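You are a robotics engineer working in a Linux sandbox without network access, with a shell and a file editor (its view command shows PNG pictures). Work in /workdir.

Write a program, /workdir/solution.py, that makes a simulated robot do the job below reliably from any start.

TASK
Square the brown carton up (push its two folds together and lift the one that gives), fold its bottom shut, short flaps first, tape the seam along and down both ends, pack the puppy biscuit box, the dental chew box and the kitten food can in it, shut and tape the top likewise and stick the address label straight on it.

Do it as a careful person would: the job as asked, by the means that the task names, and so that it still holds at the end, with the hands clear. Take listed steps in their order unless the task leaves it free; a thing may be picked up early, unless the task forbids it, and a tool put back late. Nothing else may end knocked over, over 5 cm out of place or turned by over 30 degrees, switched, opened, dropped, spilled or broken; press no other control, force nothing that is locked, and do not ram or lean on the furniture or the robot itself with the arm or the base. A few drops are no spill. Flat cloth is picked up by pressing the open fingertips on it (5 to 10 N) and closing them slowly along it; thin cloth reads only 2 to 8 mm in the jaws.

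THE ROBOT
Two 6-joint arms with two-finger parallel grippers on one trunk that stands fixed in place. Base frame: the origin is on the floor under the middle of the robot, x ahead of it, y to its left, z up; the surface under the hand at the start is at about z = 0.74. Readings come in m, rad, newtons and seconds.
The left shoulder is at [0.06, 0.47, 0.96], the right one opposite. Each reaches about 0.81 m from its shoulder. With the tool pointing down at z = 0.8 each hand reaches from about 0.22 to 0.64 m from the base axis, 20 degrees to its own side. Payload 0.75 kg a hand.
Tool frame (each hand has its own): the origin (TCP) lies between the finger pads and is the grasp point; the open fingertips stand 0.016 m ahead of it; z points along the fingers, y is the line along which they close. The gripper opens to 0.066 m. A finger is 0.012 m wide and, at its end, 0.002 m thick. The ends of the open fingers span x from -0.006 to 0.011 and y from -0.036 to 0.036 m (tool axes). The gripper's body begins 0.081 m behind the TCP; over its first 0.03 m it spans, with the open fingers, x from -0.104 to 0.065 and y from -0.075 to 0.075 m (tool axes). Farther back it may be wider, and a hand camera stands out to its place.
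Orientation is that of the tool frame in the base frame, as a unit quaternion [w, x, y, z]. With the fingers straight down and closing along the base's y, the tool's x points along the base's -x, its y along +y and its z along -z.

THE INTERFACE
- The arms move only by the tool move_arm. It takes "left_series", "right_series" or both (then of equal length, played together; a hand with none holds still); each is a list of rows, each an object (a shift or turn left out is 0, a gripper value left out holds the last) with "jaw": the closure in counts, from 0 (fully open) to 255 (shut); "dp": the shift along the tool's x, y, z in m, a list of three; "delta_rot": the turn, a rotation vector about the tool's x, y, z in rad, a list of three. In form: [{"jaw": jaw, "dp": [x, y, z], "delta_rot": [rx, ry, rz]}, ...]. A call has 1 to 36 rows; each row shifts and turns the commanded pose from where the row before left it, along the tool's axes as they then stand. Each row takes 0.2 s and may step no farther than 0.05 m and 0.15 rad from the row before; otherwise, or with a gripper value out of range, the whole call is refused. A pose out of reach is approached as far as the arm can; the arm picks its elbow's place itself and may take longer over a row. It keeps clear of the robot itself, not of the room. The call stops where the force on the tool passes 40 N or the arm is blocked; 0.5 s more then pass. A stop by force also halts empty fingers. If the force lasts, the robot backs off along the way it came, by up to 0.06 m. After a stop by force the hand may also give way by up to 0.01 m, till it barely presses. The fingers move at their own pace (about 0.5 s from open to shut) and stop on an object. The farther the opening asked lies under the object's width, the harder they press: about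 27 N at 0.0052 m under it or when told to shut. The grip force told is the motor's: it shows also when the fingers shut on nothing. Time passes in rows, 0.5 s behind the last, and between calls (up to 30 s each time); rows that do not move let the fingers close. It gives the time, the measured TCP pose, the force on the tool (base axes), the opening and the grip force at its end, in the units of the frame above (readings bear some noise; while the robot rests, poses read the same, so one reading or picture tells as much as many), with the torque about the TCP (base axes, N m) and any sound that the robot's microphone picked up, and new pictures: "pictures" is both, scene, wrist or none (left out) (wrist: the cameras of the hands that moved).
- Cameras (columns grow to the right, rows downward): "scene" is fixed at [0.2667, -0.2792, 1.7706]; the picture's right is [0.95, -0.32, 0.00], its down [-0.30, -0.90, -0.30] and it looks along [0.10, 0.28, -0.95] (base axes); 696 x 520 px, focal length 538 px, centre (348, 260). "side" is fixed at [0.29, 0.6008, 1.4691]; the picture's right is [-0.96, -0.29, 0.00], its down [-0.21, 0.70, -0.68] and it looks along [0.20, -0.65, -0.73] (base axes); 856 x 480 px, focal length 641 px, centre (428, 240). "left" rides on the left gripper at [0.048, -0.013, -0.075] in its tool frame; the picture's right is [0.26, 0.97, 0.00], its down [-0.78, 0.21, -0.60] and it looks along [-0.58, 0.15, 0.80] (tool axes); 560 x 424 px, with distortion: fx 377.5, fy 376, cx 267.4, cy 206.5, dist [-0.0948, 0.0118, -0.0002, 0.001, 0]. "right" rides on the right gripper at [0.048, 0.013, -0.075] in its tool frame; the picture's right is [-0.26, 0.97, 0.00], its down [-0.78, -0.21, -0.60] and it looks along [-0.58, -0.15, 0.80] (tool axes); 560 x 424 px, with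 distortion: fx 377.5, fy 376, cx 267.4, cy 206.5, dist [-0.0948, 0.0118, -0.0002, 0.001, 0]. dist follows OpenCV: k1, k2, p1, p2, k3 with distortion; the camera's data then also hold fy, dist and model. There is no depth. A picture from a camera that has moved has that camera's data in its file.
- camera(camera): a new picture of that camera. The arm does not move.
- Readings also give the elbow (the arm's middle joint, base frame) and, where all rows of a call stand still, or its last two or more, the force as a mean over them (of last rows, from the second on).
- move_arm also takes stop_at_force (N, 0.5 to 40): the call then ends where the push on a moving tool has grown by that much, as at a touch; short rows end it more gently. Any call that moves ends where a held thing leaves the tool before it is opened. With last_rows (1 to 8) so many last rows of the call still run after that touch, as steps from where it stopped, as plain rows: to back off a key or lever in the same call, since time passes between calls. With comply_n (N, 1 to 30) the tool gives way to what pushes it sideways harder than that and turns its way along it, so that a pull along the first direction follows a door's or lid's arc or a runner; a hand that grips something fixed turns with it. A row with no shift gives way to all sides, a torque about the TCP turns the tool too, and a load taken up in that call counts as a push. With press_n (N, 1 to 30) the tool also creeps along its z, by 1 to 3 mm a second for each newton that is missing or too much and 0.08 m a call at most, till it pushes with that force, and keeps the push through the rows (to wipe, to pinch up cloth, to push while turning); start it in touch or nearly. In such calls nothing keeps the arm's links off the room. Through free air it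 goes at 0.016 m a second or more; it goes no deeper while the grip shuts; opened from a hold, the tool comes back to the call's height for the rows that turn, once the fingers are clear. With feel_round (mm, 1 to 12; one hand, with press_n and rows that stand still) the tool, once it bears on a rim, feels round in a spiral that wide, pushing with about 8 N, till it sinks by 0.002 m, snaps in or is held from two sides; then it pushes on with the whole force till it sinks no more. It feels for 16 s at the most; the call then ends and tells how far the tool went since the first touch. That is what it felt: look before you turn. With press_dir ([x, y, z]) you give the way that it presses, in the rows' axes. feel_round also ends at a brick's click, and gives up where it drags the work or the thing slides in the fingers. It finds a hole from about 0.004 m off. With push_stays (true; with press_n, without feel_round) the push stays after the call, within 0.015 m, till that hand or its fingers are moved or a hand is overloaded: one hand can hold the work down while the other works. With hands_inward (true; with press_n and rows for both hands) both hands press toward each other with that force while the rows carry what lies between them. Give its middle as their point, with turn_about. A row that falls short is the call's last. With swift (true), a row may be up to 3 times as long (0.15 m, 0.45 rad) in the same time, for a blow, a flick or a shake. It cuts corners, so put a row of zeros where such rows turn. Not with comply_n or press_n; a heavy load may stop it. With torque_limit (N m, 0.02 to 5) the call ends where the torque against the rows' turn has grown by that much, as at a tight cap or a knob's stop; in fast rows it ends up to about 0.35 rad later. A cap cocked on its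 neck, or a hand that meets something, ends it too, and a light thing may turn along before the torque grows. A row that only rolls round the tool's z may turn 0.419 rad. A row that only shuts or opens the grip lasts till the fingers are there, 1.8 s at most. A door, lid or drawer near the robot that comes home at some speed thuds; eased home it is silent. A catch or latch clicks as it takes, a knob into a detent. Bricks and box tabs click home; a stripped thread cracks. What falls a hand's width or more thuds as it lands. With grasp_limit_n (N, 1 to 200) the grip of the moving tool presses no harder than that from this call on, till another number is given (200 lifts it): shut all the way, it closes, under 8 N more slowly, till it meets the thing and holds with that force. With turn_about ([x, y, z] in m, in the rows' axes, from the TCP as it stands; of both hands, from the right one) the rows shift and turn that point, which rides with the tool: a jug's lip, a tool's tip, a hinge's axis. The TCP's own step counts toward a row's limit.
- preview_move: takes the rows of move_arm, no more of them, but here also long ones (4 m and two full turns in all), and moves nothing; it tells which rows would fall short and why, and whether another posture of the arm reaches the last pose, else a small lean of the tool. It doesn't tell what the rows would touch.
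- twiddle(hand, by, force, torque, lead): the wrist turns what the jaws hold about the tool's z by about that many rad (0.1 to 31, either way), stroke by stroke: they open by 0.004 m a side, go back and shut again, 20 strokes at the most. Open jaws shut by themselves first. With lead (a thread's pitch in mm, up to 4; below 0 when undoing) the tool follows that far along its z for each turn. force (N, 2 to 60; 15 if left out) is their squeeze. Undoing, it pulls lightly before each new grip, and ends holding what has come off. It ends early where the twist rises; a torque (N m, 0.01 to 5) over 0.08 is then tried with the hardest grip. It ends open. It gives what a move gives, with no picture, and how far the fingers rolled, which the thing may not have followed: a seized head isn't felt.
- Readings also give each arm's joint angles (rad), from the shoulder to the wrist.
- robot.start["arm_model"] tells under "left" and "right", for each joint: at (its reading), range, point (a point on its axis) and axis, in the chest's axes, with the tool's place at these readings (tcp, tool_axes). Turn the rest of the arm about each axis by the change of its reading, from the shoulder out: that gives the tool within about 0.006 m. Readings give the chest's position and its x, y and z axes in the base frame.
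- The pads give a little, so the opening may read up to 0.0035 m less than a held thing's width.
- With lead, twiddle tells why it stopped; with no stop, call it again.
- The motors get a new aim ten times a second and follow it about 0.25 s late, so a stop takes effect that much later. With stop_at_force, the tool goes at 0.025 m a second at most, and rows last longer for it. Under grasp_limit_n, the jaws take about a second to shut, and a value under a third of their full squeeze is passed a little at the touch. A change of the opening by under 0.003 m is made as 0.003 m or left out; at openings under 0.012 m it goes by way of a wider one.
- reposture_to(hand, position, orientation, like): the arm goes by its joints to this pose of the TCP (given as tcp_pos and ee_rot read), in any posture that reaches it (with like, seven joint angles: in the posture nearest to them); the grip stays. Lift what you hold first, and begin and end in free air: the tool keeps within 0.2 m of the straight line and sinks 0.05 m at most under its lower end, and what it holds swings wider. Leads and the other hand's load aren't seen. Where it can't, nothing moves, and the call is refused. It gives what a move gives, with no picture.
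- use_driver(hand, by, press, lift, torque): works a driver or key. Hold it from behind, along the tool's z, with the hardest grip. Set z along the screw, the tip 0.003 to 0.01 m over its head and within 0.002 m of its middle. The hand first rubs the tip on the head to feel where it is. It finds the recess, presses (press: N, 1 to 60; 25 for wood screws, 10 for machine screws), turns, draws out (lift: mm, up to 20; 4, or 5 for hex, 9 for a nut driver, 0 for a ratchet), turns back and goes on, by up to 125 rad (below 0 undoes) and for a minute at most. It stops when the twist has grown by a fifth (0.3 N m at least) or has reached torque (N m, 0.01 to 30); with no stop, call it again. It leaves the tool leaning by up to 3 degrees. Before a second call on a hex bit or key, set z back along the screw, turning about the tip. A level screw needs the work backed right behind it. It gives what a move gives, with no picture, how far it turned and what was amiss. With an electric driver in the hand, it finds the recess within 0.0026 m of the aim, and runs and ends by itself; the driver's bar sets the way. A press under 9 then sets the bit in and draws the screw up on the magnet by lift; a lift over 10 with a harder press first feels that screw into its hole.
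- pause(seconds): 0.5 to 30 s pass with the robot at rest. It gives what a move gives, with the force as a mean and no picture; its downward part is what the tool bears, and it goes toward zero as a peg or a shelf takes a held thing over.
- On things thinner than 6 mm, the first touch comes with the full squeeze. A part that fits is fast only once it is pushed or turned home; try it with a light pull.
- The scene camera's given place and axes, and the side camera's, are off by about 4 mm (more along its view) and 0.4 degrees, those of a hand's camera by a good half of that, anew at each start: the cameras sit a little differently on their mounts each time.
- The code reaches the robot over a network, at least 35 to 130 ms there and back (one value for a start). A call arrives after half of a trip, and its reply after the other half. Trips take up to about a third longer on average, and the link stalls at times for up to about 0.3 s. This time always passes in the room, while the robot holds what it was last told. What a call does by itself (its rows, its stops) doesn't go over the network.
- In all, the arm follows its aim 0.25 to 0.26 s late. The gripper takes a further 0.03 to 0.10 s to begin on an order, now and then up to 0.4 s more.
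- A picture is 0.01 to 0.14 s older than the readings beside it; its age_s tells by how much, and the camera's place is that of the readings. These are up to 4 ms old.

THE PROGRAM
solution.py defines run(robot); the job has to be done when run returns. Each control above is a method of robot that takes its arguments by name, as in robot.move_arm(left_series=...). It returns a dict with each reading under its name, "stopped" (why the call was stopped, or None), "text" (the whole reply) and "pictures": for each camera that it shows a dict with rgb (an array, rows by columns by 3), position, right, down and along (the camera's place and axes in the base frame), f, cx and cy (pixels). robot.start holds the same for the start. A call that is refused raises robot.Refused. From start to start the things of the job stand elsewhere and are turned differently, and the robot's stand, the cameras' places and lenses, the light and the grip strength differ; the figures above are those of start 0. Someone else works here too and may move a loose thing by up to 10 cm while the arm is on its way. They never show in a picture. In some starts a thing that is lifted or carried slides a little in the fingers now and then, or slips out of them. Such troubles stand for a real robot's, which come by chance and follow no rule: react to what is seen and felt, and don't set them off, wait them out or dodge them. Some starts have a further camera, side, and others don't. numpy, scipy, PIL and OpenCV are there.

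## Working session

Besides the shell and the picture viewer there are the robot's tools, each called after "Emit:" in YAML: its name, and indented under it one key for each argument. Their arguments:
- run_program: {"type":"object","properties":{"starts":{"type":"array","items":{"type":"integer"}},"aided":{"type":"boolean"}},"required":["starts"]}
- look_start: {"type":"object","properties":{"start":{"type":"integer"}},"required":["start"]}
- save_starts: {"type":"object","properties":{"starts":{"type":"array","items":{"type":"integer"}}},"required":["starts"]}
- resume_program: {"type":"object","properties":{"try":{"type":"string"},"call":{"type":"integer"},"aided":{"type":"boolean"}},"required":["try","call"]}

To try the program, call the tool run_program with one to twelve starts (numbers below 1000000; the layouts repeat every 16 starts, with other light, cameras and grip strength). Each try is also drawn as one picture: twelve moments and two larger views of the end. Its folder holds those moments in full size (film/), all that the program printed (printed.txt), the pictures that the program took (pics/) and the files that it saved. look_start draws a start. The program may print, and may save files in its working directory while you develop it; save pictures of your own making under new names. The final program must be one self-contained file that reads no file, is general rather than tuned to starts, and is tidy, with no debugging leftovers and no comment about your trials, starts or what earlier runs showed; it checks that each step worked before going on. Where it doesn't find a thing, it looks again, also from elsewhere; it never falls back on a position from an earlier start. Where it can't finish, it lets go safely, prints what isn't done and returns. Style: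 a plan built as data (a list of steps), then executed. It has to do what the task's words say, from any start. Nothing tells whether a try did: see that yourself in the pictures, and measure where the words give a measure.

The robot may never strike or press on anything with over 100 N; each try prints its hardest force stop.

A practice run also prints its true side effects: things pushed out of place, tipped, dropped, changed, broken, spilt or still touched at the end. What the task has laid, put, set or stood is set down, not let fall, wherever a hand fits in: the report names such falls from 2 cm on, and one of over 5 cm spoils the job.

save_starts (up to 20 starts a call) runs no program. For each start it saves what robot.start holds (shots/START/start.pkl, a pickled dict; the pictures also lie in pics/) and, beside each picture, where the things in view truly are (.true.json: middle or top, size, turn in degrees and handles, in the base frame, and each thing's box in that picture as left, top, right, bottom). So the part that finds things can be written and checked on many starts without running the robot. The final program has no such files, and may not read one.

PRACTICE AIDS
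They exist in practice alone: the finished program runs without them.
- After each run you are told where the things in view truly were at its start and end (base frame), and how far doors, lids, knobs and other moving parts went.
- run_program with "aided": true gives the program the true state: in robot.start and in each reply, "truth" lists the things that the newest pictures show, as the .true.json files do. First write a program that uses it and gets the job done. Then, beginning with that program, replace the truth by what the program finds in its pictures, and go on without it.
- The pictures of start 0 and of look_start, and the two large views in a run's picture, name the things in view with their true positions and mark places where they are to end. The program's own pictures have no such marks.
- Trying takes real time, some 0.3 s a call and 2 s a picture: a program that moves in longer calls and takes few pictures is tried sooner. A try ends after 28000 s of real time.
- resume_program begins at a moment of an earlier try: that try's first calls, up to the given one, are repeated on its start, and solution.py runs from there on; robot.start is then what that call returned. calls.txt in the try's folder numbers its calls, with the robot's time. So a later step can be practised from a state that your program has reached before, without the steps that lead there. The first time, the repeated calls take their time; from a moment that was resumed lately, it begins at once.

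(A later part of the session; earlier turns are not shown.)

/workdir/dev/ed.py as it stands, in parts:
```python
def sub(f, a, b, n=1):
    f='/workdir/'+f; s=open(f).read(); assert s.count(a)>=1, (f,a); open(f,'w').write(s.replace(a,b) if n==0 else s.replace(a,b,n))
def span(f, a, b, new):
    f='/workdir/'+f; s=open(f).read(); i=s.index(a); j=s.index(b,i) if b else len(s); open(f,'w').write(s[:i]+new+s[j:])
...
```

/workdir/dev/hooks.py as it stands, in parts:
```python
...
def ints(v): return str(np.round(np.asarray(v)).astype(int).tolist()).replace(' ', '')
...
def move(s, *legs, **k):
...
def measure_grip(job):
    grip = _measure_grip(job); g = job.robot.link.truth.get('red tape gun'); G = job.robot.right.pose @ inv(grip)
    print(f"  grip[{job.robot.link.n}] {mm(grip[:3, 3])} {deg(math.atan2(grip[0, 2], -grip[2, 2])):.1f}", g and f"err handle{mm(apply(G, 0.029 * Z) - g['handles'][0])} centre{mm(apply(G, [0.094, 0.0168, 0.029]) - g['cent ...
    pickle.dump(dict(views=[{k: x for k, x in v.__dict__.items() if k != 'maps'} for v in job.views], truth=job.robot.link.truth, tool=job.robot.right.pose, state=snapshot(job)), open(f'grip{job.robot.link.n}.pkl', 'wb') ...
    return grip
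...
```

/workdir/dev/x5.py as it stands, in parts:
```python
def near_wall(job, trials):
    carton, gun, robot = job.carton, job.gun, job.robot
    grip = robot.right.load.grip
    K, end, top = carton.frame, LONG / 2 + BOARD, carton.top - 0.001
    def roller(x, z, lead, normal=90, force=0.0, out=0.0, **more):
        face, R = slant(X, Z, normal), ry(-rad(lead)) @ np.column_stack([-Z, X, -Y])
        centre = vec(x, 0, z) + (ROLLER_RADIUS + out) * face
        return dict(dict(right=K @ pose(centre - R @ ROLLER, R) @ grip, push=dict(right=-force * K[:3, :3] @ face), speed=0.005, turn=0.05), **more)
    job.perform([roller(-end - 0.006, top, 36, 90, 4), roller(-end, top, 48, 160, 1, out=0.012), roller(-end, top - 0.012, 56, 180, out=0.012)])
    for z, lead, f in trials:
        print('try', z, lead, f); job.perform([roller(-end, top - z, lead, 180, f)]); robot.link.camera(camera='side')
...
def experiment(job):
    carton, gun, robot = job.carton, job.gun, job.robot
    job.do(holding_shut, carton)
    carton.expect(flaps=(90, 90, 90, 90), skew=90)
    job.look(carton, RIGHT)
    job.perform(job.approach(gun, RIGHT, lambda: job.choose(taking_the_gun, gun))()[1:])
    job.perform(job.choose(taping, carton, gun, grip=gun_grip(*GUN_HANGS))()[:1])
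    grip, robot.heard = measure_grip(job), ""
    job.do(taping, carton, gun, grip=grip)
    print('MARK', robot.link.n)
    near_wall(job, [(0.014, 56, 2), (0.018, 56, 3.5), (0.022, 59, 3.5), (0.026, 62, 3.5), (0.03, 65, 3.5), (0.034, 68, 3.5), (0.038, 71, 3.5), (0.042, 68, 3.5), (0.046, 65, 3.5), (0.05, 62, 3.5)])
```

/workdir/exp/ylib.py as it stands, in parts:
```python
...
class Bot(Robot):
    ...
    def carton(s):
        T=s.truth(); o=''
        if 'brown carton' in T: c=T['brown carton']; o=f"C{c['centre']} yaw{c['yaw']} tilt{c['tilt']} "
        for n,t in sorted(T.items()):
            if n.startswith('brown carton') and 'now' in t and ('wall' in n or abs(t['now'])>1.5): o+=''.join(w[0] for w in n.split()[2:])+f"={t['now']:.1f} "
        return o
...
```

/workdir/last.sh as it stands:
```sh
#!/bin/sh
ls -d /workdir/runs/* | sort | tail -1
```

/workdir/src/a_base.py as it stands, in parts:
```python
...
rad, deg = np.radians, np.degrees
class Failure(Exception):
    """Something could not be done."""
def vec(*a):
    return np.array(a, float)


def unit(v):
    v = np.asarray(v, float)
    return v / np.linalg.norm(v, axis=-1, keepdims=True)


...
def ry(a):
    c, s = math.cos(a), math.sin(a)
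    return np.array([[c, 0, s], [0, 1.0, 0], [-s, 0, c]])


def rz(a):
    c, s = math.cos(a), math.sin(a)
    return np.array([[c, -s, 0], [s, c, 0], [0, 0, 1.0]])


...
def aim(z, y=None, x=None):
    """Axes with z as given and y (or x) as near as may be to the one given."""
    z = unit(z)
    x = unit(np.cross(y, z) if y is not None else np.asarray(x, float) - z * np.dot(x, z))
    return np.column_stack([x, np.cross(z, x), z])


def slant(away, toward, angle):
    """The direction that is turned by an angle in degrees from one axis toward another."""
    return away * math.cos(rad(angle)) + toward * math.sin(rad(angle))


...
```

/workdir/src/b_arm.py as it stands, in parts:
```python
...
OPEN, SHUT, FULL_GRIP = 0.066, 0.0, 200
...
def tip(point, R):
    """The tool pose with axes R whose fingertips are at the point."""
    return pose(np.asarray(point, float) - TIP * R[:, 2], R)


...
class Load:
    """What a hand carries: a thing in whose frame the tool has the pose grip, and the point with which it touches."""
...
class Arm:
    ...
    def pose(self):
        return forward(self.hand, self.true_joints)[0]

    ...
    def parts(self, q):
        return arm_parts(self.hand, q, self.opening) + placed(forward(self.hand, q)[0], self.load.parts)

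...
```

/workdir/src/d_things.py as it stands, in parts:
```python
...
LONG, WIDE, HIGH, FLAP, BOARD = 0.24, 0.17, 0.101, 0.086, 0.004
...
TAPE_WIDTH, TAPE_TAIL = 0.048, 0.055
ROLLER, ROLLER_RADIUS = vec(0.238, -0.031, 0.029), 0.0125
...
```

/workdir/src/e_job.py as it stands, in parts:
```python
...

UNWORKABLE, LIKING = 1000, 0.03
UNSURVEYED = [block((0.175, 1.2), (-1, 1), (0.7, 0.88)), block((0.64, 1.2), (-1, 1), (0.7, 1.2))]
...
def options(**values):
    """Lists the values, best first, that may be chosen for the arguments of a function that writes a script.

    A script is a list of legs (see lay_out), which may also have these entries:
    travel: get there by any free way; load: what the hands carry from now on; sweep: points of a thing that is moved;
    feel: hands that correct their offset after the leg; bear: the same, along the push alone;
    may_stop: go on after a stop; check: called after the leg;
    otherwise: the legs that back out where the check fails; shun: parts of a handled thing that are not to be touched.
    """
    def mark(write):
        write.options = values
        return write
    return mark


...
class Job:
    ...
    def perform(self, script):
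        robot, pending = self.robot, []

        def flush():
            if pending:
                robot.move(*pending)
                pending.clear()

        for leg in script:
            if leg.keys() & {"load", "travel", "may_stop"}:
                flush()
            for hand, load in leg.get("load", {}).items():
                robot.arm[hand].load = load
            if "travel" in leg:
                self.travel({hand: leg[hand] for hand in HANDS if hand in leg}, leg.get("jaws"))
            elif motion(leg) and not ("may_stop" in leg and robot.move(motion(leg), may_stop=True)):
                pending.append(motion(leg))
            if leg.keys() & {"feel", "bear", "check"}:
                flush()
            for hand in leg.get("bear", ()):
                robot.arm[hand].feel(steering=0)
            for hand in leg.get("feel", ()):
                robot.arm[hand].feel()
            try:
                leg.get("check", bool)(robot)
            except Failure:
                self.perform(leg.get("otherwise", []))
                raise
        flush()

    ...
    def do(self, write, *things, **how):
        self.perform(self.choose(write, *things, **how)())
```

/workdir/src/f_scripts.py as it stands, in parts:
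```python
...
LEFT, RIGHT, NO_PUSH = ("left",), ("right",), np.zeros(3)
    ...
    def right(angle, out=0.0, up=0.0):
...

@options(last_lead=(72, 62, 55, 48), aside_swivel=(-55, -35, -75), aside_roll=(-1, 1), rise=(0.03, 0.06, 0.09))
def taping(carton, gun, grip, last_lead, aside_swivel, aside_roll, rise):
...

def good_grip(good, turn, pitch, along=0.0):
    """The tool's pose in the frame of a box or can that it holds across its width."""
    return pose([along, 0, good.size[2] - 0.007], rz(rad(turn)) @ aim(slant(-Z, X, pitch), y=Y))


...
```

```bash
cd /workdir; cat dev/hooks.py; cat dev/x6.py; cat log.sh; cat build.py
```

```text
# ======== development hooks
import pickle, builtins, time, zlib, base64, traceback
np.set_printoptions(suppress=True, precision=3, linewidth=220)
_log = open('log.txt', 'w')
def print(*a, **k):
    builtins.print(*a, file=_log, **k); _log.flush()
def mm(v): return str(np.round(1000 * np.asarray(v)).astype(int).tolist()).replace(' ', '')
def ints(v): return str(np.round(np.asarray(v)).astype(int).tolist()).replace(' ', '')
class Link:
    def __init__(s, robot, n=0): s._r = robot; s.start = robot.start; s.n = n; s.Refused = robot.Refused; s.last = robot.start; s.truth = {}; s.t = 0; s.seen = {}; s.sounds = []
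    def __getattr__(s, name):
        f = getattr(s._r, name)
        def call(**k):
            r = f(**k); s.n += 1; s.t = r.get('time', s.t)
            if name != 'camera': s.truth = {}; s.last = r
            s.truth.update({t['name']: t for t in r.get('truth', [])})
            for n, t in s.truth.items():
                if 'centre' in t and not n.startswith('brown carton'):
                    c = vec(*t['centre'])
                    if n in s.seen and np.linalg.norm(c - s.seen[n]) > 0.012 and c[2] < 0.79 and s.seen[n][2] < 0.79: print(f'   MOVED [{s.n}] {n} {mm(s.seen[n])}->{mm(c)}')
                    s.seen[n] = c
            for l in r['text'].split('\n'):
                if name != 'camera' and ':' in l and not any(w in l.split(':')[0] for w in ('time','tcp_pos','ee_rot','wrist_force','moment','width','finger_force','joint angles','elbow','chest','allow a turn','stops so far','mean force','truth')):
                    if l.startswith('heard'): s.sounds.append(l[7:40])
                    else: print('   TXT', s.n, l[:150])
            return r
        return call
def carton_truth(T):
    o = ''
    if 'brown carton' in T: c = T['brown carton']; o = f"C{mm(c['centre'])} y{c['yaw']:.0f} t{c['tilt']} "
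    w = [t['now'] for n, t in sorted(T.items()) if n.startswith('brown carton') and n.endswith('wall') and 'now' in t and 'back' not in n]
    if w: o += f'wall={w[0]:.0f} '
    for n, t in sorted(T.items()):
        if n.startswith('brown carton') and n.endswith('flap') and abs(t['now']) > 2.5: o += ''.join(w[0] for w in n.split()[2:4]) + f"={t['now']:.0f} "
    return o
def versus(job, thing):
    T = job.robot.link.truth
    if thing.name == 'brown carton':
        P = np.array([p.T[:3, 3] for p in thing.parts]); d = []
        for n, t in T.items():
            if n == 'brown carton' or n.startswith('brown carton') and n.endswith('wall'): e = P[::3] - t['centre']; d.append(e[np.linalg.norm(e, axis=1).argmin()])
        o = f'{mm(thing.state[:2])} {ints(deg(thing.state[2:]))}'
        if d: o += f' err{mm(np.mean(d, 0))}'
        if 'brown carton' in T: o += f" {wrap(deg(thing.state[2]) - T['brown carton']['yaw'], 90):.1f}"
        return o + ' | ' + carton_truth(T)
    t = T.get('red tape gun' if 'gun' in thing.name else thing.name); o = f'{mm(thing.state[:2])} {deg(thing.state[2]):.0f}'
    if t is None: return o
    c = t['handles'][0] if 'gun' in thing.name else t['centre']
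    return o + f" err{mm(thing.state[:2] - c[:2])} {wrap(deg(thing.state[2]) - t['yaw'], 90):.1f} z{c[2]} t{t.get('tilt')}"
JOB = []
_refine, _locate, _weigh, _move, _find, _survey = refine, locate, Job.weigh, Robot.move, Job.find, Job.survey
QS = []
def refine(*a):
    r = _refine(*a); QS.append(r[1:]); return r
def locate(thing, views, *a, **k):
    QS.clear(); ok = _locate(thing, views, *a, **k); j = JOB[0]
    print(f"  see[{j.robot.link.n}] {thing.name[:12]} q{max(QS)[1]:.2f}/{len(QS)} " + (versus(j, thing) if ok else 'NOT FOUND ' + carton_truth(j.robot.link.truth)))
    if KEEP or not ok: pickle.dump(dict(views=[{k: x for k, x in v.__dict__.items() if k != 'maps'} for v in views], truth=j.robot.link.truth, name=thing.name, state=snapshot(j)), open(f'look{j.robot.link.n}.pkl', 'wb'))
    return ok
def weigh(s, write, choices, *a, **k):
    c, v = _weigh(s, write, choices, *a, **k)
    print(f"  plan {getattr(write, 'func', write).__name__} {c:.1f}", ' '.join(f'{n}:{x}' for n, x in v.items() if x != choices[n][0])); return c, v
MARKS = {}; SPLIT = SNAP = False; SPLITS = (); NOW = [0]
def move(s, *legs, **k):
    if (SPLIT or NOW[0] in SPLITS) and len(legs) > 1: return all([move(s, l, **k) for l in legs])
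    try: return _move(s, *legs, **k)
    finally:
        if legs[0].get('speed') != 1:
            L = s.link; hs = [h for h in HANDS if s.arm[h].push.any() or any(h in l or h in l.get('jaws', ()) for l in legs)]
            g, extra = L.truth.get('red tape gun'), ''
            if g and s.right.load.thing is JOB[0].gun and g['centre'][2] > 0.82:
                G = s.right.pose @ inv(s.right.load.grip); h = vec(*g['handles'][0]); d = unit(vec(*g['centre']) - h); e = G[:3, :3] @ unit([0.094, 0.0168, 0])
                P = h + rot(np.cross(e, d)) @ G[:3, :3] @ (ROLLER - 0.029 * Z); K = inv(JOB[0].carton.frame)
                if 'brown carton' in L.truth:
                    c = L.truth['brown carton']; yaw = JOB[0].carton.state[2]; yaw += rad(wrap(c['yaw'] - deg(yaw), 90)); o = vec(*c['centre']) - JOB[0].carton.frame[:3, 3]
                    K = inv(pose(vec(*c['centre']) - np.sign(o @ rz(yaw)[:, 1]) * 0.087 * rz(yaw)[:, 1] + 0.053 * Z, rz(yaw)))
                print(f"   g[{L.n}] goal{mm(apply(K, apply(s.right.goal, s.right.load.touch)))} m{mm(K[:3, :3] @ s.right.miss)} true{mm(apply(K, P))} off{mm(K[:3, :3] @ s.right.offset)} F{ints(K[:3, :3] @ L.last['right_wrist_force'])} w{1000 * s.right.width:.0f} lm{mm(s.left.miss)}", ','.join(L.sounds)); L.sounds.clear(); hs = None
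            if hs is not None: print(f"   .[{L.n}]", ' '.join(f"{h[0]}{mm(apply(s.arm[h].goal, s.arm[h].load.touch))} m{mm(s.arm[h].miss)} F{ints(L.last[h + '_wrist_force'])} w{1000 * s.arm[h].width:.0f}" for h in hs if h in legs[-1] or h in legs[-1].get('jaws', ()) or h in legs[-1].get('push', ()) or not any(o in legs[-1] or o in legs[-1].get('jaws', ()) for o in HANDS)), carton_truth(L.truth), ','.join(L.sounds)); L.sounds.clear()
            MARKS[f'c{L.n}'] = pickle.loads(pickle.dumps(snapshot(JOB[0])))
            if SNAP: L.camera(camera=JOB[0].eyes.fixed[-1])
Job.weigh, Robot.move = weigh, move
_measure_grip = measure_grip
def measure_grip(job):
    grip = _measure_grip(job); g = job.robot.link.truth.get('red tape gun'); G = job.robot.right.pose @ inv(grip)
    print(f"  grip[{job.robot.link.n}] {mm(grip[:3, 3])} {deg(math.atan2(grip[0, 2], -grip[2, 2])):.1f}", g and f"err handle{mm(apply(G, 0.029 * Z) - g['handles'][0])} centre{mm(apply(G, [0.094, 0.0168, 0.029]) - g['centre'])}")
    pickle.dump(dict(views=[{k: x for k, x in v.__dict__.items() if k != 'maps'} for v in job.views], truth=job.robot.link.truth, tool=job.robot.right.pose, state=snapshot(job)), open(f'grip{job.robot.link.n}.pkl', 'wb'))
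    return grip
def snapshot(job):
    return dict(things=[{k: v for k, v in t.__dict__.items() if k not in ('own', 'doubts')} for t in [job.carton, job.gun, job.label] + job.goods], names=[t.name for t in job.things], edge=job.edge,
                arms={h: {k: v for k, v in a.__dict__.items() if k != 'load'} for h, a in job.robot.arm.items()}, loads={h: (a.load.thing and a.load.thing.name, {k: v for k, v in a.load.__dict__.items() if k not in ('thing', 'parts')}) for h, a in job.robot.arm.items()}, grip_limit=job.robot.grip_limit, trim=job.eyes.trim, mount=job.eyes.mount, fixed=job.eyes.fixed, n=job.robot.link.n)
def restore(job, S):
    for t, d in zip([job.carton, job.gun, job.label] + job.goods, S['things']): t.__dict__.update({k: v for k, v in d.items() if k not in ('slot', 'sure', 'mass', 'centre')})
    job.things = [t for t in job.things if t.name in S['names']]; job.edge = S['edge']; job.furnish()
    for h in HANDS: job.robot.arm[h].__dict__.update(S['arms'][h])
    for h, (name, d) in S.get('loads', {}).items():
        l = job.robot.arm[h].load; l.__dict__.update(d); l.thing = next((t for t in job.things if t.name == name), None); l.parts = placed(inv(l.grip), l.thing.own) if l.thing else []
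    job.robot.grip_limit = S.get('grip_limit', FULL_GRIP)
    job.eyes.trim, job.eyes.mount, job.eyes.fixed = S['trim'], S['mount'], S['fixed']
KEEP, FIRST, LAST, STATE0 = False, 0, 99, None
def run(robot):
    S = pickle.loads(zlib.decompress(base64.b64decode(STATE0))) if STATE0 else None
    link = Link(robot, S['n'] if S else 0)
    if S:
        pics = {c: dict(rgb=np.zeros((4, 4, 3)), right=X, down=Y, along=Z, position=Z, f=1, cx=1, cy=1) for c in HANDS}
        link.start = dict(robot.start, pictures=pics)
    job = Job(link); JOB.append(job); states = {}
    if S: restore(job, S)
    try:
        if 'experiment' in globals(): experiment(job)
        for k, step in enumerate(PLAN):
            if not FIRST <= k <= LAST: continue
            if k: states[k] = pickle.loads(pickle.dumps(snapshot(job))); pickle.dump(states, open('state.pkl', 'wb'))
            NOW[0] = k; print(f'STEP {k} {step.what} [{link.n}] t={link.t}')
            if not carry_out(job, step): print('NOT DONE', step.what); break
        else:
            states[min(LAST, len(PLAN) - 1) + 1] = snapshot(job); pickle.dump(states, open('state.pkl', 'wb')); print('ALL DONE')
    except Exception:
        print(traceback.format_exc()[-1500:])
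    pickle.dump({**states, **MARKS}, open('state.pkl', 'wb'))
    print(f'END [{link.n}] t={link.t}')
def tools(job):
    carton, robot = job.carton, job.robot
    grip = robot.right.load.grip
    K, end, top = carton.frame, LONG / 2 + BOARD, carton.top - 0.001
    def roller(x, z, lead, normal=90, force=0.0, out=0.0, **more):
        face, R = slant(X, Z, normal), ry(-rad(lead)) @ np.column_stack([-Z, X, -Y])
        centre = vec(x, 0, z) + (ROLLER_RADIUS + out) * face
        return dict(dict(right=K @ pose(centre - R @ ROLLER, R) @ grip, push=dict(right=-force * K[:3, :3] @ face), speed=0.005, turn=0.05), **more)
    return roller, K, end, top
def finish(job, low):
    roller, K, end, top = tools(job)
    job.perform([roller(-end, low, 62, 180, out=0.01), roller(-end, low + 0.045, 30, 180, out=0.05, turn=0.08), roller(-end, low + 0.09, 20, 180, out=0.105, dwell=2),
                 dict(left=0.06 * Z, right=0.06 * Z, push=dict(left=NO_PUSH), speed=0.012)])
    job.do(laying_the_gun_down, job.gun)
    job.travel({hand: job.viewpoint(hand, [apply(K, [-side * x, side * y, top + z]) for x, y, z in END_VIEWS], apply(K, [-side * LONG / 2, 0, top - 0.02])) for hand, side in SIDE.items()}, dict.fromkeys(HANDS, OPEN))
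    for h in HANDS: job.eyes.shoot(h)
#!/bin/bash
d=${1:+runs/$1}; d=${d:-$(./last.sh)}
sed -E 's/ wall=(89|90)| (bb|fb|lb|rb)=90| t90//g' $d/log.txt | grep -v 'MOVED.*76[36]\]$' | cut -c1-${W:-130}
#!/usr/bin/env python3
"""build.py [final] [last=k] [from=run:step] [keep] [extra.py]"""
import sys,glob,pickle,zlib,base64
A=sys.argv[1:]; s=''.join(open(f).read() for f in sorted(glob.glob('/workdir/src/*.py')))
if 'final' not in A:
    s+=open('/workdir/dev/hooks.py').read()
    for a in A:
        if a.startswith('last='): s+=f'LAST = {a[5:]}\n'
        if a in ('keep','split','snap'): s+=a.upper()+' = True\n'
        if a.startswith('from='):
            r,k=a[5:].split(':'); S=pickle.load(open(f'/workdir/runs/{r}/state.pkl','rb'))[k if k[0]=='c' else int(k)]; k=100 if k[0]=='c' else k
            s+=f'FIRST, STATE0 = {k}, {base64.b64encode(zlib.compress(pickle.dumps(S)))!r}\n'; print('resume',r,'call',S['n'])
        if a.startswith('at='): s+=f'FIRST = {a[3:]}\n'
        if a.startswith('split='): s+=f'SPLITS = ({a[6:]},)\n'
        if a.endswith('.py'): s+=open(a).read()
compile(s,'solution.py','exec'); open('/workdir/solution.py','w').write(s)
```

```bash
cd /workdir; for r in 116_start1 118_start1 119_start1 120_start1; do echo == $r; W=125 ./log.sh $r | grep -E '^   g|grip|STEP' | cut -c4- | head -32; done
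```

```text
== 116_start1
P 13 tape the top [400] t=0
g[425] goal[187,-341,3] m[5,-1,6] true[359,-295,10] off[-1,-1,1] F[1,-1,-6] w22 lm[-1,1,0] 
rip[431] [59,0,16] 51.4 err handle[5,0,-3] centre[4,4,-4]
g[433] goal[148,6,-55] m[2,-2,-2] true[153,-1,-54] off[0,0,0] F[1,0,-3] w22 lm[-1,1,0] 
g[434] goal[136,6,-55] m[-4,2,6] true[139,2,-49] off[-1,2,1] F[7,3,-4] w22 lm[-1,1,0] rip
g[436] goal[136,6,-28] m[-9,3,2] true[141,3,-26] off[-4,0,-2] F[5,1,-6] w22 lm[-1,1,0] 
g[438] goal[136,6,-4] m[-14,2,3] true[137,1,-3] off[-9,-2,-4] F[3,1,-5] w23 lm[-1,1,0] rip
g[440] goal[136,6,12] m[-19,1,-1] true[122,1,12] off[-9,-2,-4] F[5,4,-3] w22 lm[-1,1,0] 
g[442] goal[131,6,26] m[-10,-2,-1] true[123,-2,27] off[-9,-2,-4] F[5,2,-3] w22 lm[-1,1,0] 
g[444] goal[102,5,20] m[-9,-3,-1] true[97,-4,22] off[-9,-2,-4] F[3,3,-5] w22 lm[-1,1,0] 
g[446] goal[90,5,12] m[-11,-7,-5] true[83,-7,10] off[-9,-2,-4] F[2,3,1] w22 lm[-1,1,0] rip
g[448] goal[60,5,12] m[-9,-7,-4] true[56,-7,10] off[-9,-2,-4] F[2,2,1] w22 lm[-1,1,0] rip
g[450] goal[25,5,12] m[-1,-2,-4] true[30,-5,10] off[-3,3,-4] F[2,2,2] w22 lm[0,2,-1] rip
g[452] goal[-15,5,12] m[0,-1,-3] true[-10,-2,10] off[-2,4,-4] F[2,3,2] w22 lm[0,2,-1] rip
g[454] goal[-13,3,12] m[-4,3,1] true[-12,0,13] off[-3,5,-3] F[1,-1,2] w22 lm[3,8,-22] 
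g[456] goal[-13,3,12] m[-5,3,1] true[-12,-1,13] off[-3,5,-3] F[1,0,-4] w22 lm[3,6,-2] 
g[457] goal[-14,4,12] m[-5,3,1] true[-13,1,14] off[-3,5,-3] F[0,0,-4] w22 lm[1,5,-3] 
g[458] goal[-15,5,12] m[-5,3,1] true[-16,0,13] off[-3,5,-3] F[0,-1,-3] w22 lm[2,3,-3] 
g[459] goal[-55,3,12] m[-2,-1,-3] true[-53,-4,11] off[-3,5,-3] F[2,2,1] w22 lm[2,3,-3] rip, rip
g[461] goal[-95,1,12] m[4,1,-5] true[-80,-1,11] off[-1,5,-3] F[1,0,5] w22 lm[2,3,-3] rip, rip
g[463] goal[-130,0,12] m[-8,0,-12] true[-135,-2,-1] off[-4,4,-5] F[1,-2,-5] w22 lm[2,3,-3] rip
g[465] goal[-147,-1,8] m[-3,1,-5] true[-148,-1,2] off[-4,4,-5] F[2,-3,-4] w22 lm[2,3,-3] 
g[467] goal[-149,-1,-12] m[-6,2,-6] true[-151,-3,-20] off[-4,4,-5] F[2,-3,-3] w22 lm[2,3,-3] 
g[469] goal[-137,0,-26] m[4,0,-4] true[-133,-4,-36] off[-4,4,-5] F[-3,1,-2] w22 lm[2,3,-3] 
g[471] goal[-137,0,-43] m[10,-1,-2] true[-133,-4,-58] off[3,5,-2] F[-4,0,-2] w23 lm[2,4,-3] 
g[473] goal[-137,0,-60] m[15,2,0] true[-133,-2,-77] off[10,6,-1] F[-5,0,-2] w23 lm[2,4,-3] 
g[475] goal[-147,-1,-60] m[14,4,-1] true[-144,0,-78] off[14,5,-1] F[1,-2,-3] w23 lm[2,4,-3] 
g[477] goal[-187,-2,-10] m[13,7,3] true[-189,3,-14] off[14,5,-1] F[0,1,-6] w23 lm[2,4,-3] 
g[479] goal[-241,-4,35] m[14,6,5] true[-245,-1,35] off[14,5,-1] F[0,0,-6] w23 lm[2,4,-3] snap
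g[481] goal[-236,-2,95] m[16,6,4] true[-236,0,95] off[14,5,-1] F[0,1,-6] w23 lm[2,3,-2] 
== 118_start1
g[421] goal[187,-341,3] m[4,2,5] true[356,-294,4] off[-1,0,1] F[0,0,-5] w22 lm[0,2,-1] 
rip[427] [60,0,16] 51.9 err handle[4,0,-3] centre[3,4,-4]
g[429] goal[149,5,-55] m[1,-1,-1] true[153,-4,-55] off[0,0,0] F[0,1,-2] w22 lm[0,2,-1] 
g[430] goal[137,5,-55] m[-4,1,5] true[139,-1,-50] off[-1,1,0] F[8,3,-4] w22 lm[0,2,-1] 
g[431] goal[137,5,-28] m[-9,3,3] true[140,0,-26] off[-4,0,-3] F[6,0,-6] w22 lm[0,2,-1] rip
g[432] goal[137,5,-4] m[-13,2,3] true[137,-2,-4] off[-9,-2,-5] F[3,0,-4] w23 lm[0,2,-1] rip
g[434] goal[60,5,13] m[-7,-7,-3] true[58,-10,10] off[-9,-2,-5] F[3,2,3] w22 lm[1,2,-1] snap, rip, rip
g[435] goal[25,5,13] m[-2,-3,-3] true[29,-5,10] off[-4,3,-3] F[2,4,2] w22 lm[1,2,-1] rip
g[436] goal[-15,5,13] m[0,0,-2] true[-9,-3,10] off[-2,5,-3] F[1,3,2] w22 lm[1,2,-1] rip
g[437] goal[-12,2,13] m[-2,0,0] true[-10,-4,12] off[-2,5,-2] F[-1,-1,-4] w22 lm[-1,4,-10] 
g[439] goal[-14,4,13] m[-3,0,0] true[-12,-2,12] off[-2,5,-2] F[0,0,-4] w22 lm[3,5,-2] 
g[440] goal[-54,3,12] m[-1,0,-2] true[-50,-2,10] off[-2,5,-2] F[2,3,-1] w22 lm[3,5,-3] rip
g[442] goal[-147,0,-12] m[-3,5,-2] true[-146,0,-16] off[-1,6,-2] F[1,-1,-3] w22 lm[3,5,-3] rip, rip, rip
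g[443] goal[-135,0,-14] m[0,3,1] true[-134,-1,-17] off[-1,6,-2] F[-3,4,-5] w22 lm[3,5,-3] 
g[445] goal[-135,0,-18] m[2,2,-1] true[-132,-2,-24] off[-1,6,-2] F[-2,-1,-3] w22 lm[3,5,-3] 
g[447] goal[-135,0,-22] m[3,2,0] true[-133,0,-31] off[-1,6,-2] F[1,-2,-3] w22 lm[3,5,-3] 
g[449] goal[-135,0,-26] m[3,1,-1] true[-133,-1,-37] off[-1,6,-2] F[0,-2,-3] w22 lm[3,5,-3] 
g[451] goal[-135,0,-30] m[2,2,0] true[-132,-1,-39] off[-1,6,-2] F[0,-1,-3] w22 lm[3,5,-3] 
g[453] goal[-135,0,-34] m[1,2,0] true[-133,-1,-44] off[-1,6,-2] F[-1,-3,-2] w22 lm[3,5,-3] 
g[455] goal[-135,0,-38] m[0,2,0] true[-132,-1,-47] off[-1,6,-2] F[-1,-1,-3] w22 lm[3,5,-3] 
g[457] goal[-135,0,-42] m[1,2,3] true[-133,-1,-48] off[-1,6,-2] F[-4,2,-5] w22 lm[3,5,-3] 
g[459] goal[-135,0,-46] m[2,3,4] true[-133,1,-51] off[-1,6,-2] F[-5,3,-6] w22 lm[3,5,-3] 
g[461] goal[-135,0,-50] m[3,2,4] true[-132,0,-54] off[-1,6,-2] F[-4,2,-6] w22 lm[3,5,-3] 
== 119_start1
g[463] goal[-235,-3,100] m[0,4,4] true[-238,-3,100] off[-1,6,-2] F[0,1,-7] w22 lm[3,2,0] snap
== 120_start1
g[441] goal[-94,2,12] m[4,0,-3] true[-82,-2,10] off[-2,5,-2] F[1,1,7] w22 lm[3,5,-3] rip, rip
g[443] goal[-147,0,-14] m[-5,2,-4] true[-148,-1,-24] off[-5,5,-3] F[3,-1,-4] w22 lm[3,5,-3] rip
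g[444] goal[-143,0,-14] m[-5,2,-1] true[-144,0,-19] off[-5,5,-3] F[-3,3,-6] w22 lm[3,5,-3] 
g[445] goal[-133,0,-15] m[-5,2,0] true[-133,0,-18] off[-5,5,-3] F[-2,3,-6] w22 lm[3,5,-3] 
g[446] goal[-130,1,-16] m[-7,3,-1] true[-134,1,-21] off[-5,5,-3] F[-3,2,-6] w22 lm[3,5,-3] 
g[447] goal[-127,1,-16] m[-11,4,-1] true[-133,2,-22] off[-5,5,-3] F[-4,2,-6] w22 lm[3,5,-3] 
g[448] goal[-124,1,-17] m[-13,4,-1] true[-133,3,-22] off[-5,5,-3] F[-4,2,-6] w22 lm[3,5,-3] 
g[449] goal[-121,1,-18] m[-15,5,0] true[-133,2,-24] off[-5,5,-3] F[-6,2,-6] w22 lm[3,5,-3] 
g[450] goal[-118,1,-19] m[-17,6,-1] true[-133,3,-29] off[-5,5,-3] F[-7,1,-5] w22 lm[3,5,-3] rip
g[451] goal[-143,0,-19] m[-5,4,-3] true[-147,1,-31] off[-5,5,-3] F[2,-2,-4] w22 lm[3,5,-3] 
g[452] goal[-143,0,-40] m[-4,4,0] true[-147,-1,-47] off[-5,5,-3] F[-3,3,-6] w22 lm[3,5,-3] 
g[453] goal[-133,0,-41] m[-4,3,-1] true[-138,-2,-50] off[-5,5,-3] F[-2,3,-6] w22 lm[3,5,-3] 
g[454] goal[-130,1,-41] m[-4,3,-1] true[-135,-1,-51] off[-5,5,-3] F[-2,2,-6] w22 lm[3,5,-3] 
g[455] goal[-127,1,-42] m[-5,2,-1] true[-133,-1,-52] off[-5,5,-3] F[-3,2,-6] w22 lm[3,5,-3] 
g[456] goal[-124,1,-43] m[-9,4,-1] true[-132,-1,-53] off[-5,5,-3] F[-3,2,-6] w22 lm[3,5,-3] 
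g[457] goal[-121,1,-44] m[-11,5,-1] true[-132,0,-54] off[-5,5,-3] F[-5,2,-5] w22 lm[3,5,-3] 
g[458] goal[-118,1,-45] m[-14,5,-2] true[-131,2,-54] off[-5,5,-3] F[-4,1,-6] w22 lm[3,5,-3] 
g[459] goal[-115,1,-46] m[-16,6,-2] true[-132,4,-58] off[-5,5,-3] F[-6,2,-5] w22 lm[3,5,-3] 
g[460] goal[-112,1,-47] m[-16,7,-1] true[-131,2,-61] off[-5,5,-3] F[-6,2,-6] w23 lm[3,5,-3] 
g[461] goal[-109,1,-48] m[-17,6,-2] true[-132,3,-66] off[-5,5,-3] F[-7,3,-6] w23 lm[3,5,-3] 
g[462] goal[-106,1,-49] m[-17,7,-2] true[-132,3,-70] off[-5,5,-3] F[-6,2,-5] w23 lm[3,5,-3] snap, rip
g[463] goal[-143,0,-49] m[-4,3,-2] true[-155,-2,-70] off[-5,5,-3] F[2,-4,-3] w23 lm[3,5,-3] 
g[465] goal[-237,-2,100] m[-2,3,3] true[-256,-3,98] off[-5,5,-3] F[-1,1,-6] w23 lm[4,2,-1] snap
```

```bash
cd /workdir; cat > /tmp/e.py <<'EOF'
import sys; sys.path.insert(0,'dev')
from ed import *
span(F,'@options(last_lead=','def good_grip(','''@options(last_lead=(76, 72, 69, 66, 62, 56), aside_swivel=(-55, -35, -75), aside_roll=(-1, 1), rise=(0.03, 0.06, 0.09))
def taping(carton, gun, grip, last_lead, aside_swivel, aside_roll, rise):
    """Roll the gun up the far wall, along the seam and down the near wall, and draw it off till the tape parts.
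    It steps over the corners, where it would jump if it pressed. The left hand holds the flaps and moves aside half way."""
    K, end, top = carton.frame, LONG / 2 + BOARD, carton.top - 0.001

    def roller(x, z, lead, normal=90, force=0.0, out=0.0, **more):
        """The roller touches the point x, z from the direction normal; the handle is ahead of it by the lead angle."""
        face, R = slant(X, Z, normal), ry(-rad(lead)) @ np.column_stack([-Z, X, -Y])
        centre = vec(x, 0, top + z) + (ROLLER_RADIUS + out) * face
        push = {} if force is None else dict(right=-force * K[:3, :3] @ face)
        return dict(dict(right=K @ pose(centre - R @ ROLLER, R) @ grip, push=push, speed=0.005, turn=0.05), **more)

    def laying(*place, force=None, **more):
        return roller(*place, force, until="rip", **more)

    def aside(up, out=0.0):
        return K @ tip([-0.03 - out, 0.066 + out, top + 0.006 + up], aim(rz(rad(aside_swivel)) @ X - Z, x=aside_roll * Z))

    def sticks(robot):
        if "rip" not in robot.heard:
            raise Failure("the tape does not stick to the carton")

    leads = np.linspace(min(last_lead + 7, 78), last_lead, 3)
    return [roller(end, 0.02, 0, 0, out=0.04, travel=True, load=dict(right=Load(gun, grip, touch=ROLLER))),
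            roller(end, -TAPE_TAIL, -6, 0, out=0.012, speed=0.01, feel=RIGHT),
            laying(end, -TAPE_TAIL, -6, 0, force=6), laying(end, -0.032, -6, 0), laying(end, -0.01, -6, 0, check=sticks),
            roller(end, -0.008, -6, 0, out=0.008), roller(end, 0, 4, 45, out=0.012),
            roller(end - 0.016, 0, 16, out=0.01, feel=RIGHT),
            laying(end - 0.018, 0, 18, 90, force=7),
            *[laying(x, 0, 22, 90, force=7, feel=RIGHT) for x in (0.07, 0.03, -0.015)],
            dict(left=K[:3, :3] @ vec(-0.015, 0, 0.035), push=dict(left=NO_PUSH), speed=0.008),
            dict(left=aside(0.07, 0.04), travel=True, jaws=dict(left=SHUT)),
            dict(left=aside(0.025)),
            dict(left=aside(0), push=dict(left=-8 * Z), speed=0.008),
            dict(bear=LEFT), dict(push=dict(left=-18 * Z)),
            laying(-0.055, 0, 24, 90, force=7, feel=RIGHT), laying(-0.095, 0, 30, 90, force=7, feel=RIGHT),
            roller(-end - 0.006, 0, 36, 90, 4),
            roller(-end, 0, 48, 160, 1, out=0.012), roller(-end, -0.007, leads[0], 180, out=0.012, feel=RIGHT),
            laying(-end, -0.008, leads[0], 180, force=8),
            laying(-end, -0.023, leads[1], 180), laying(-end, -0.038, leads[2], 180),
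            roller(-end, -0.038, last_lead, 180, out=0.012),
            roller(-end, rise / 2 - TAPE_TAIL, 30, 180, out=0.05, turn=0.08),
            roller(-end, rise - TAPE_TAIL, 20, 180, out=0.11, dwell=2),
            dict(left=0.06 * Z, right=0.06 * Z, push=dict(left=NO_PUSH), speed=0.012)]


''')
sub(E,'''    may_stop: go on after a stop; check: called after the leg;
''','''    until: a sound that the right hand presses harder for; may_stop: go on after a stop; check: called after the leg;
''')
sub(E,'''            if leg.keys() & {"load", "travel", "may_stop"}:
                flush()
''','''            if leg.keys() & {"load", "travel", "may_stop", "until"}:
                flush()
                robot.heard = ""
''')
sub(E,'''            if leg.keys() & {"feel", "bear", "check"}:
                flush()
''','''            if leg.keys() & {"feel", "bear", "check", "until"}:
                flush()
            while leg.get("until", "") not in robot.heard and np.linalg.norm(robot.right.push) < HARDEST_PRESS:
                robot.move(dict(push=dict(right=robot.right.push + 1.5 * unit(robot.right.push)), dwell=1))
''')
sub(E,'UNWORKABLE, LIKING = 1000, 0.03','UNWORKABLE, LIKING, HARDEST_PRESS = 1000, 0.03, 14')
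sub(G,'''    grip, robot.heard = measure_grip(job), ""
    job.do(taping, carton, gun, grip=grip)''','''    job.do(taping, carton, gun, grip=measure_grip(job))''')
sub(G,"carton, gun, robot = job.carton, job.gun, job.robot","carton, gun = job.carton, job.gun")
sub(H,"F{ints(K[:3, :3] @ L.last['right_wrist_force'])}","p{np.linalg.norm(s.right.push):.0f} F{ints(K[:3, :3] @ L.last['right_wrist_force'])}")
EOF
python3 /tmp/e.py; cat dev/ed.py; ./build.py from=113_start1:13
```

```text
def sub(f, a, b, n=1):
    f='/workdir/'+f; s=open(f).read(); assert s.count(a)>=1, (f,a); open(f,'w').write(s.replace(a,b) if n==0 else s.replace(a,b,n))
def span(f, a, b, new):
    f='/workdir/'+f; s=open(f).read(); i=s.index(a); j=s.index(b,i) if b else len(s); open(f,'w').write(s[:i]+new+s[j:])
A,B,C,D,E,F,G=['src/'+n+'.py' for n in 'a_base b_arm c_eyes d_things e_job f_scripts g_steps'.split()]; H='dev/hooks.py'
resume 113_start1 call 400
```

Emit:
resume_program:
  try: "113_start1"
  call: 400
  aided: true

```text
start 1: the program ran to its end; ended at 1033 s after 98 calls; force stops 0; side effects: none; picture: runs/121_start1/film.png
truly, at the start (base frame, m): brown carton middle [0.46, -0.113, 0.742], turned -90.0 degrees; puppy biscuit box middle [0.481, 0.086, 0.759], turned 70.0 degrees; brown carton inside top [0.415, -0.113, 0.828], turned -90.0 degrees; dental chew box middle [0.313, 0.223, 0.756], turned 93.0 degrees; kitten food can middle [0.317, 0.087, 0.759], turned 77.0 degrees; address label middle [0.575, 0.147, 0.815], turned -90.0 degrees; brown carton left bottom flap middle [0.37, -0.077, 0.749], turned to 0.0 degrees (shut 90.0, open 0.0); brown carton front bottom flap middle [0.366, -0.113, 0.742], turned to 0.0 degrees (shut 90.0, open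 0.0); brown carton back bottom flap middle [0.366, -0.282, 0.752], turned to 0.0 degrees (shut 90.0, open 0.0); brown carton left wall middle [0.46, -0.077, 0.749], turned to 2.0 degrees (shut 90.0, open 0.0); orange ball middle [0.327, 0.301, 0.762], turned -90.0 degrees; brown carton right bottom flap middle [0.37, -0.318, 0.745], turned to -0.0 degrees (shut 90.0, open 0.0); brown carton back wall middle [0.46, -0.282, 0.752], turned to 178.0 degrees (shut 90.0, open 0.0); blue ball middle [0.389, 0.301, 0.762], turned -90.0 degrees; brown carton right wall middle [0.46, -0.318, 0.745], turned to 2.0 degrees (shut 90.0, open 0.0); brown carton left top flap middle [0.55, -0.077, 0.749], turned to 0.0 degrees (shut 90.0, open 0.0)
truly, at the end (base frame, m): brown carton middle [0.379, -0.226, 0.792], turned 161.0 degrees; address label middle [0.425, -0.105, 0.845], turned -110.0 degrees; brown carton right top flap middle [0.333, -0.117, 0.839], turned to 90.0 degrees (shut 90.0, open 0.0); brown carton front top flap middle [0.393, -0.185, 0.843], turned to 90.1 degrees (shut 90.0, open 0.0); brown carton back top flap middle [0.421, -0.102, 0.843], turned to 90.3 degrees (shut 90.0, open 0.0); brown carton right wall middle [0.292, -0.103, 0.792], turned to 89.4 degrees (shut 90.0, open 0.0); brown carton back wall middle [0.435, -0.062, 0.792], turned to 90.6 degrees (shut 90.0, open 0.0); brown carton left top flap middle [0.481, -0.17, 0.839], turned to 90.0 degrees (shut 90.0, open 0.0); brown carton right bottom flap middle [0.333, -0.117, 0.745], turned to 89.7 degrees (shut 90.0, open 0.0); brown carton front bottom flap middle [0.393, -0.185, 0.742], turned to 90.0 degrees (shut 90.0, open 0.0); brown carton left wall middle [0.522, -0.184, 0.792],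 turned to 89.4 degrees (shut 90.0, open 0.0); orange ball middle [0.327, 0.301, 0.762], turned -90.0 degrees; label feeder middle [0.601, 0.147, 0.777], turned -90.0 degrees; blue ball middle [0.389, 0.301, 0.762], turned -90.0 degrees; thumb nut middle [0.47, 0.27, 0.747], turned -90.0 degrees; red tape gun middle [0.484, -0.517, 0.769], turned 8.0 degrees
truly, parts that move: brown carton left bottom flap turns from 90 (shut) to 0 (open) degrees: 0 at the start, 0 to 89.7 on the way, 89.7 at the end; brown carton front bottom flap turns from 90 (shut) to 0 (open) degrees: 0 at the start, 0 to 90 on the way, 90 at the end; brown carton back bottom flap turns from 90 (shut) to 0 (open) degrees: 0 at the start, 0 to 90 on the way, 90 at the end; brown carton left wall turns from 90 (shut) to 0 (open) degrees: 2 at the start, 2 to 89.4 on the way, 89.4 at the end; brown carton right bottom flap turns from 90 (shut) to 0 (open) degrees: -0 at the start, -0 to 89.7 on the way, 89.7 at the end; brown carton back wall turns from 90 (shut) to 0 (open) degrees: 178 at the start, 90.6 to 178 on the way, 90.6 at the end; brown carton right wall turns from 90 (shut) to 0 (open) degrees: 2 at the start, 2 to 89.4 on the way, 89.4 at the end; brown carton left top flap turns from 90 (shut) to 0 (open) degrees: 0 at the start, 0 to 90 on the way, 90 at the end
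```

```bash
cd /workdir; W=150 ./log.sh
```

```text
STEP 13 tape the top [400] t=0
  plan holding_shut 0.1 hold_roll:-1 hold_pitch:55
   .[402] l[316,-112,918] m[-1,1,0] F[0,0,1] w66 C[369,-229,792] y160 bt=51 ft=50 lt=88 rt=88  
   .[403] l[316,-112,848] m[0,2,-1] F[-1,2,28] w64 C[369,-229,792] y160 bt=90 ft=90 lt=90 rt=90  
  see[407] brown carton q0.74/1 [400,-143] [-20,90,90,90,90,90] err[2,5,1] 0.2 | C[369,-229,792] y160 bt=90 ft=90 lt=90 rt=90 
  plan taking_the_gun 0.0 
  see[409] tape gun q0.39/5 NOT FOUND C[369,-229,792] y160 bt=90 ft=90 lt=90 rt=90 
  see[413] tape gun q0.68/1 [390,-545] 10 err[4,0] 0.9 z0.769 t0
  plan taking_the_gun 0.0 
  see[415] tape gun q0.63/1 [392,-541] 8 err[6,4] -0.7 z0.769 t0
   .[416] r[458,-532,788] m[1,-1,-2] F[1,-1,0] w46 C[369,-229,792] y160 bt=90 ft=90 lt=90 rt=90  
   .[417] r[458,-532,748] m[0,0,-1] F[-2,1,2] w46 C[369,-229,792] y160 bt=90 ft=90 lt=90 rt=90  
   .[418] r[458,-532,748] m[3,0,-1] F[-3,-1,3] w22 C[369,-229,792] y160 bt=90 ft=90 lt=90 rt=90  
   .[419] r[458,-532,758] m[-1,1,-1] F[2,-1,-7] w22 C[369,-229,792] y160 bt=90 ft=90 lt=90 rt=90  
   .[420] r[458,-532,788] m[3,1,3] F[3,-1,-6] w22 C[369,-229,792] y160 bt=90 ft=90 lt=90 rt=90  
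   g[421] goal[187,-341,3] m[3,3,4] true[356,-291,6] off[-1,0,1] p0 F[0,1,-7] w22 lm[0,2,-1] 
  plan taping 0.4 last_lead:62 rise:0.09
  grip[427] [60,0,17] 51.7 err handle[4,1,-3] centre[3,4,-4]
  plan taping 0.4 last_lead:62 rise:0.09
   g[429] goal[149,5,-55] m[0,-2,-2] true[153,-3,-55] off[0,0,0] p0 F[0,1,-3] w22 lm[0,2,-1] 
   g[430] goal[137,5,-55] m[-7,3,5] true[140,1,-51] off[0,1,1] p6 F[8,5,-3] w22 lm[-1,2,-1] rip
   g[431] goal[137,5,-32] m[-9,6,6] true[138,5,-27] off[0,1,1] p6 F[3,0,-6] w22 lm[-1,2,-1] 
   g[432] goal[137,5,-32] m[-10,7,9] true[139,6,-25] off[0,1,1] p7 F[6,2,-5] w23 lm[-1,2,-1] 
   g[433] goal[137,5,-32] m[-17,8,10] true[138,7,-26] off[0,1,1] p9 F[4,0,-6] w23 lm[-1,2,-1] rip
   g[434] goal[137,5,-10] m[-18,8,7] true[138,7,-7] off[0,1,1] p9 F[6,0,-5] w23 lm[-1,2,-1] rip
   g[435] goal[108,5,22] m[-1,2,5] true[110,1,29] off[0,1,1] p0 F[3,3,-3] w22 lm[1,2,-1] 
   g[436] goal[106,5,13] m[-2,-4,-4] true[109,-5,10] off[1,0,-2] p7 F[3,3,0] w22 lm[1,2,-1] rip
   g[437] goal[70,5,12] m[0,-6,-3] true[74,-8,10] off[1,0,-2] p7 F[2,1,1] w22 lm[1,2,-1] rip
   g[438] goal[30,5,12] m[0,0,-2] true[35,-5,10] off[1,5,-3] p7 F[2,2,2] w22 lm[1,2,-1] rip
   g[439] goal[-15,5,12] m[1,-2,-2] true[-8,-4,10] off[1,5,-2] p7 F[2,3,2] w22 lm[1,2,-1] rip
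   g[440] goal[-17,4,12] m[0,4,-2] true[-11,-3,10] off[0,6,-2] p7 F[0,-3,6] w22 lm[1,8,-23] 
   g[442] goal[-17,4,12] m[0,5,-3] true[-11,-4,11] off[0,6,-2] p7 F[1,-1,4] w22 lm[1,5,-3] 
   g[443] goal[-17,4,12] m[-1,5,-2] true[-12,-2,10] off[0,6,-2] p7 F[0,0,4] w22 lm[1,4,-4] 
   g[444] goal[-57,4,12] m[0,1,-2] true[-50,-7,11] off[0,6,-2] p7 F[1,3,2] w22 lm[1,5,-4] rip, rip
   g[445] goal[-96,3,12] m[4,1,-4] true[-84,-5,11] off[-1,6,-2] p7 F[1,0,5] w22 lm[1,5,-4] rip, rip
   g[447] goal[-150,2,-7] m[-5,2,-5] true[-151,-1,-17] off[-3,5,-4] p0 F[1,-2,-3] w22 lm[1,5,-4] rip
   g[448] goal[-138,2,-8] m[10,-3,4] true[-132,-5,-23] off[0,3,-1] p8 F[-8,2,-6] w23 lm[1,5,-4] rip
   g[449] goal[-138,2,-23] m[12,-3,5] true[-133,-6,-37] off[0,3,-1] p8 F[-6,2,-6] w23 lm[1,5,-4] 
   g[450] goal[-138,2,-23] m[12,-3,5] true[-133,-5,-38] off[0,3,-1] p10 F[-8,3,-5] w23 lm[1,5,-4] 
   g[451] goal[-138,2,-23] m[12,-3,5] true[-133,-6,-37] off[0,3,-1] p11 F[-9,1,-6] w23 lm[2,5,-3] 
   g[452] goal[-138,2,-23] m[17,-4,6] true[-135,-17,-44] off[0,3,-1] p12 F[-8,1,-4] w25 lm[2,5,-3] rip
   g[453] goal[-138,2,-38] m[19,-7,7] true[-135,-21,-58] off[0,3,-1] p12 F[-9,3,-5] w25 lm[2,5,-3] snap, rip
   g[455] goal[-244,2,95] m[-1,3,6] true[-269,-5,94] off[0,3,-1] p0 F[-1,0,-6] w24 lm[3,2,-4] snap
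  plan laying_the_gun_down 0.0 
   .[459] r[627,-538,786] m[2,-1,-3] F[1,0,-2] w22 C[368,-226,792] y160 bt=90 ft=90 lt=90 rt=90  
   .[460] r[458,-532,760] m[3,-2,-3] F[-2,1,-1] w22 C[368,-226,792] y160 bt=90 ft=90 lt=90 rt=90  
   .[461] r[458,-532,748] m[3,-2,-3] F[-5,1,7] w22 C[368,-226,792] y160 bt=90 ft=90 lt=90 rt=90  
   .[462] r[458,-532,748] m[3,-2,-3] F[0,0,0] w46 C[368,-226,792] y160 bt=90 ft=90 lt=90 rt=90  
   .[463] r[458,-532,828] m[2,-1,-1] F[1,0,-2] w46 C[368,-226,792] y160 bt=90 ft=90 lt=90 rt=90  
  see[464] tape gun q0.60/5 [392,-488] -16 err[-2,59] -24.2 z0.769 t0
  see[469] brown carton q0.70/1 [399,-139] [-20,90,90,90,90,90] err[2,5,1] 0.3 | C[368,-226,792] y160 bt=90 ft=90 lt=90 rt=90 
STEP 14 stick the address label on [469] t=964.1
  see[473] address labe q0.65/1 [573,155] 0 err[-2,8] 0.2 z0.815 t0
  plan labelling 0.0 
  see[475] address labe q0.52/1 [570,157] 1 err[-5,10] 0.6 z0.815 t0
   .[476] l[494,156,815] m[1,1,-1] F[-2,2,2] w30 C[368,-226,792] y160 bt=90 ft=90 lt=90  
   .[478] l[429,155,955] m[2,2,2] F[3,-3,-1] w0 C[368,-226,792] y160 bt=90 ft=90 lt=90  
   .[480] l[378,-83,936] m[0,0,1] F[0,0,2] w0 C[368,-226,792] y160 bt=90 ft=90 lt=90 rt=90  
   .[481] l[371,-81,860] m[2,2,0] F[-1,1,2] w0 C[368,-226,792] y160 bt=90 ft=90 lt=90 rt=90  
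  plan smoothing 0.0 
   .[483] r[457,-112,866] m[-2,1,-2] F[0,1,1] w30 C[368,-226,792] y160 bt=90 ft=90 lt=90 rt=90  
   .[484] r[457,-112,847] m[-2,-5,-6] F[1,0,15] w29 C[368,-226,792] y160 bt=90 ft=90 lt=90 rt=90  
   .[485] l[371,-81,860] m[1,2,-2] F[-1,0,1] w9 C[370,-225,793] y160 bt=90 ft=90 lt=90 rt=90  
   .[486] l[338,-69,870] m[3,0,4] F[2,-5,-2] w9 C[370,-225,793] y160 bt=90 ft=90 lt=90 rt=90  
   .[487] l[301,-56,930] m[1,1,2] F[1,-4,-2] w9 C[370,-225,793] y160 bt=90 ft=90 lt=90 rt=90  
   .[489] l[415,-96,866] m[2,3,-2] F[-4,7,1] w9 C[371,-225,793] y160 bt=90 ft=90 lt=90 rt=90  
   .[490] l[372,-81,847] m[-6,1,0] F[-8,12,19] w50 C[371,-224,792] y160 bt=90 ft=90 lt=90 rt=90  
   .[492] l[372,-81,917] m[5,-1,2] F[0,-1,-2] w52 r[462,-113,931] m[3,-2,-11] F[-4,-2,-1] w52 C[379,-226,792] y161 bt=90 ft=90 lt=90 rt=90  
  see[498] brown carton q0.65/1 [409,-140] [-19,90,90,90,90,90] err[2,4,1] 0.2 | C[379,-226,792] y161 bt=90 ft=90 lt=90 rt=90 
ALL DONE
END [498] t=1032.5
```

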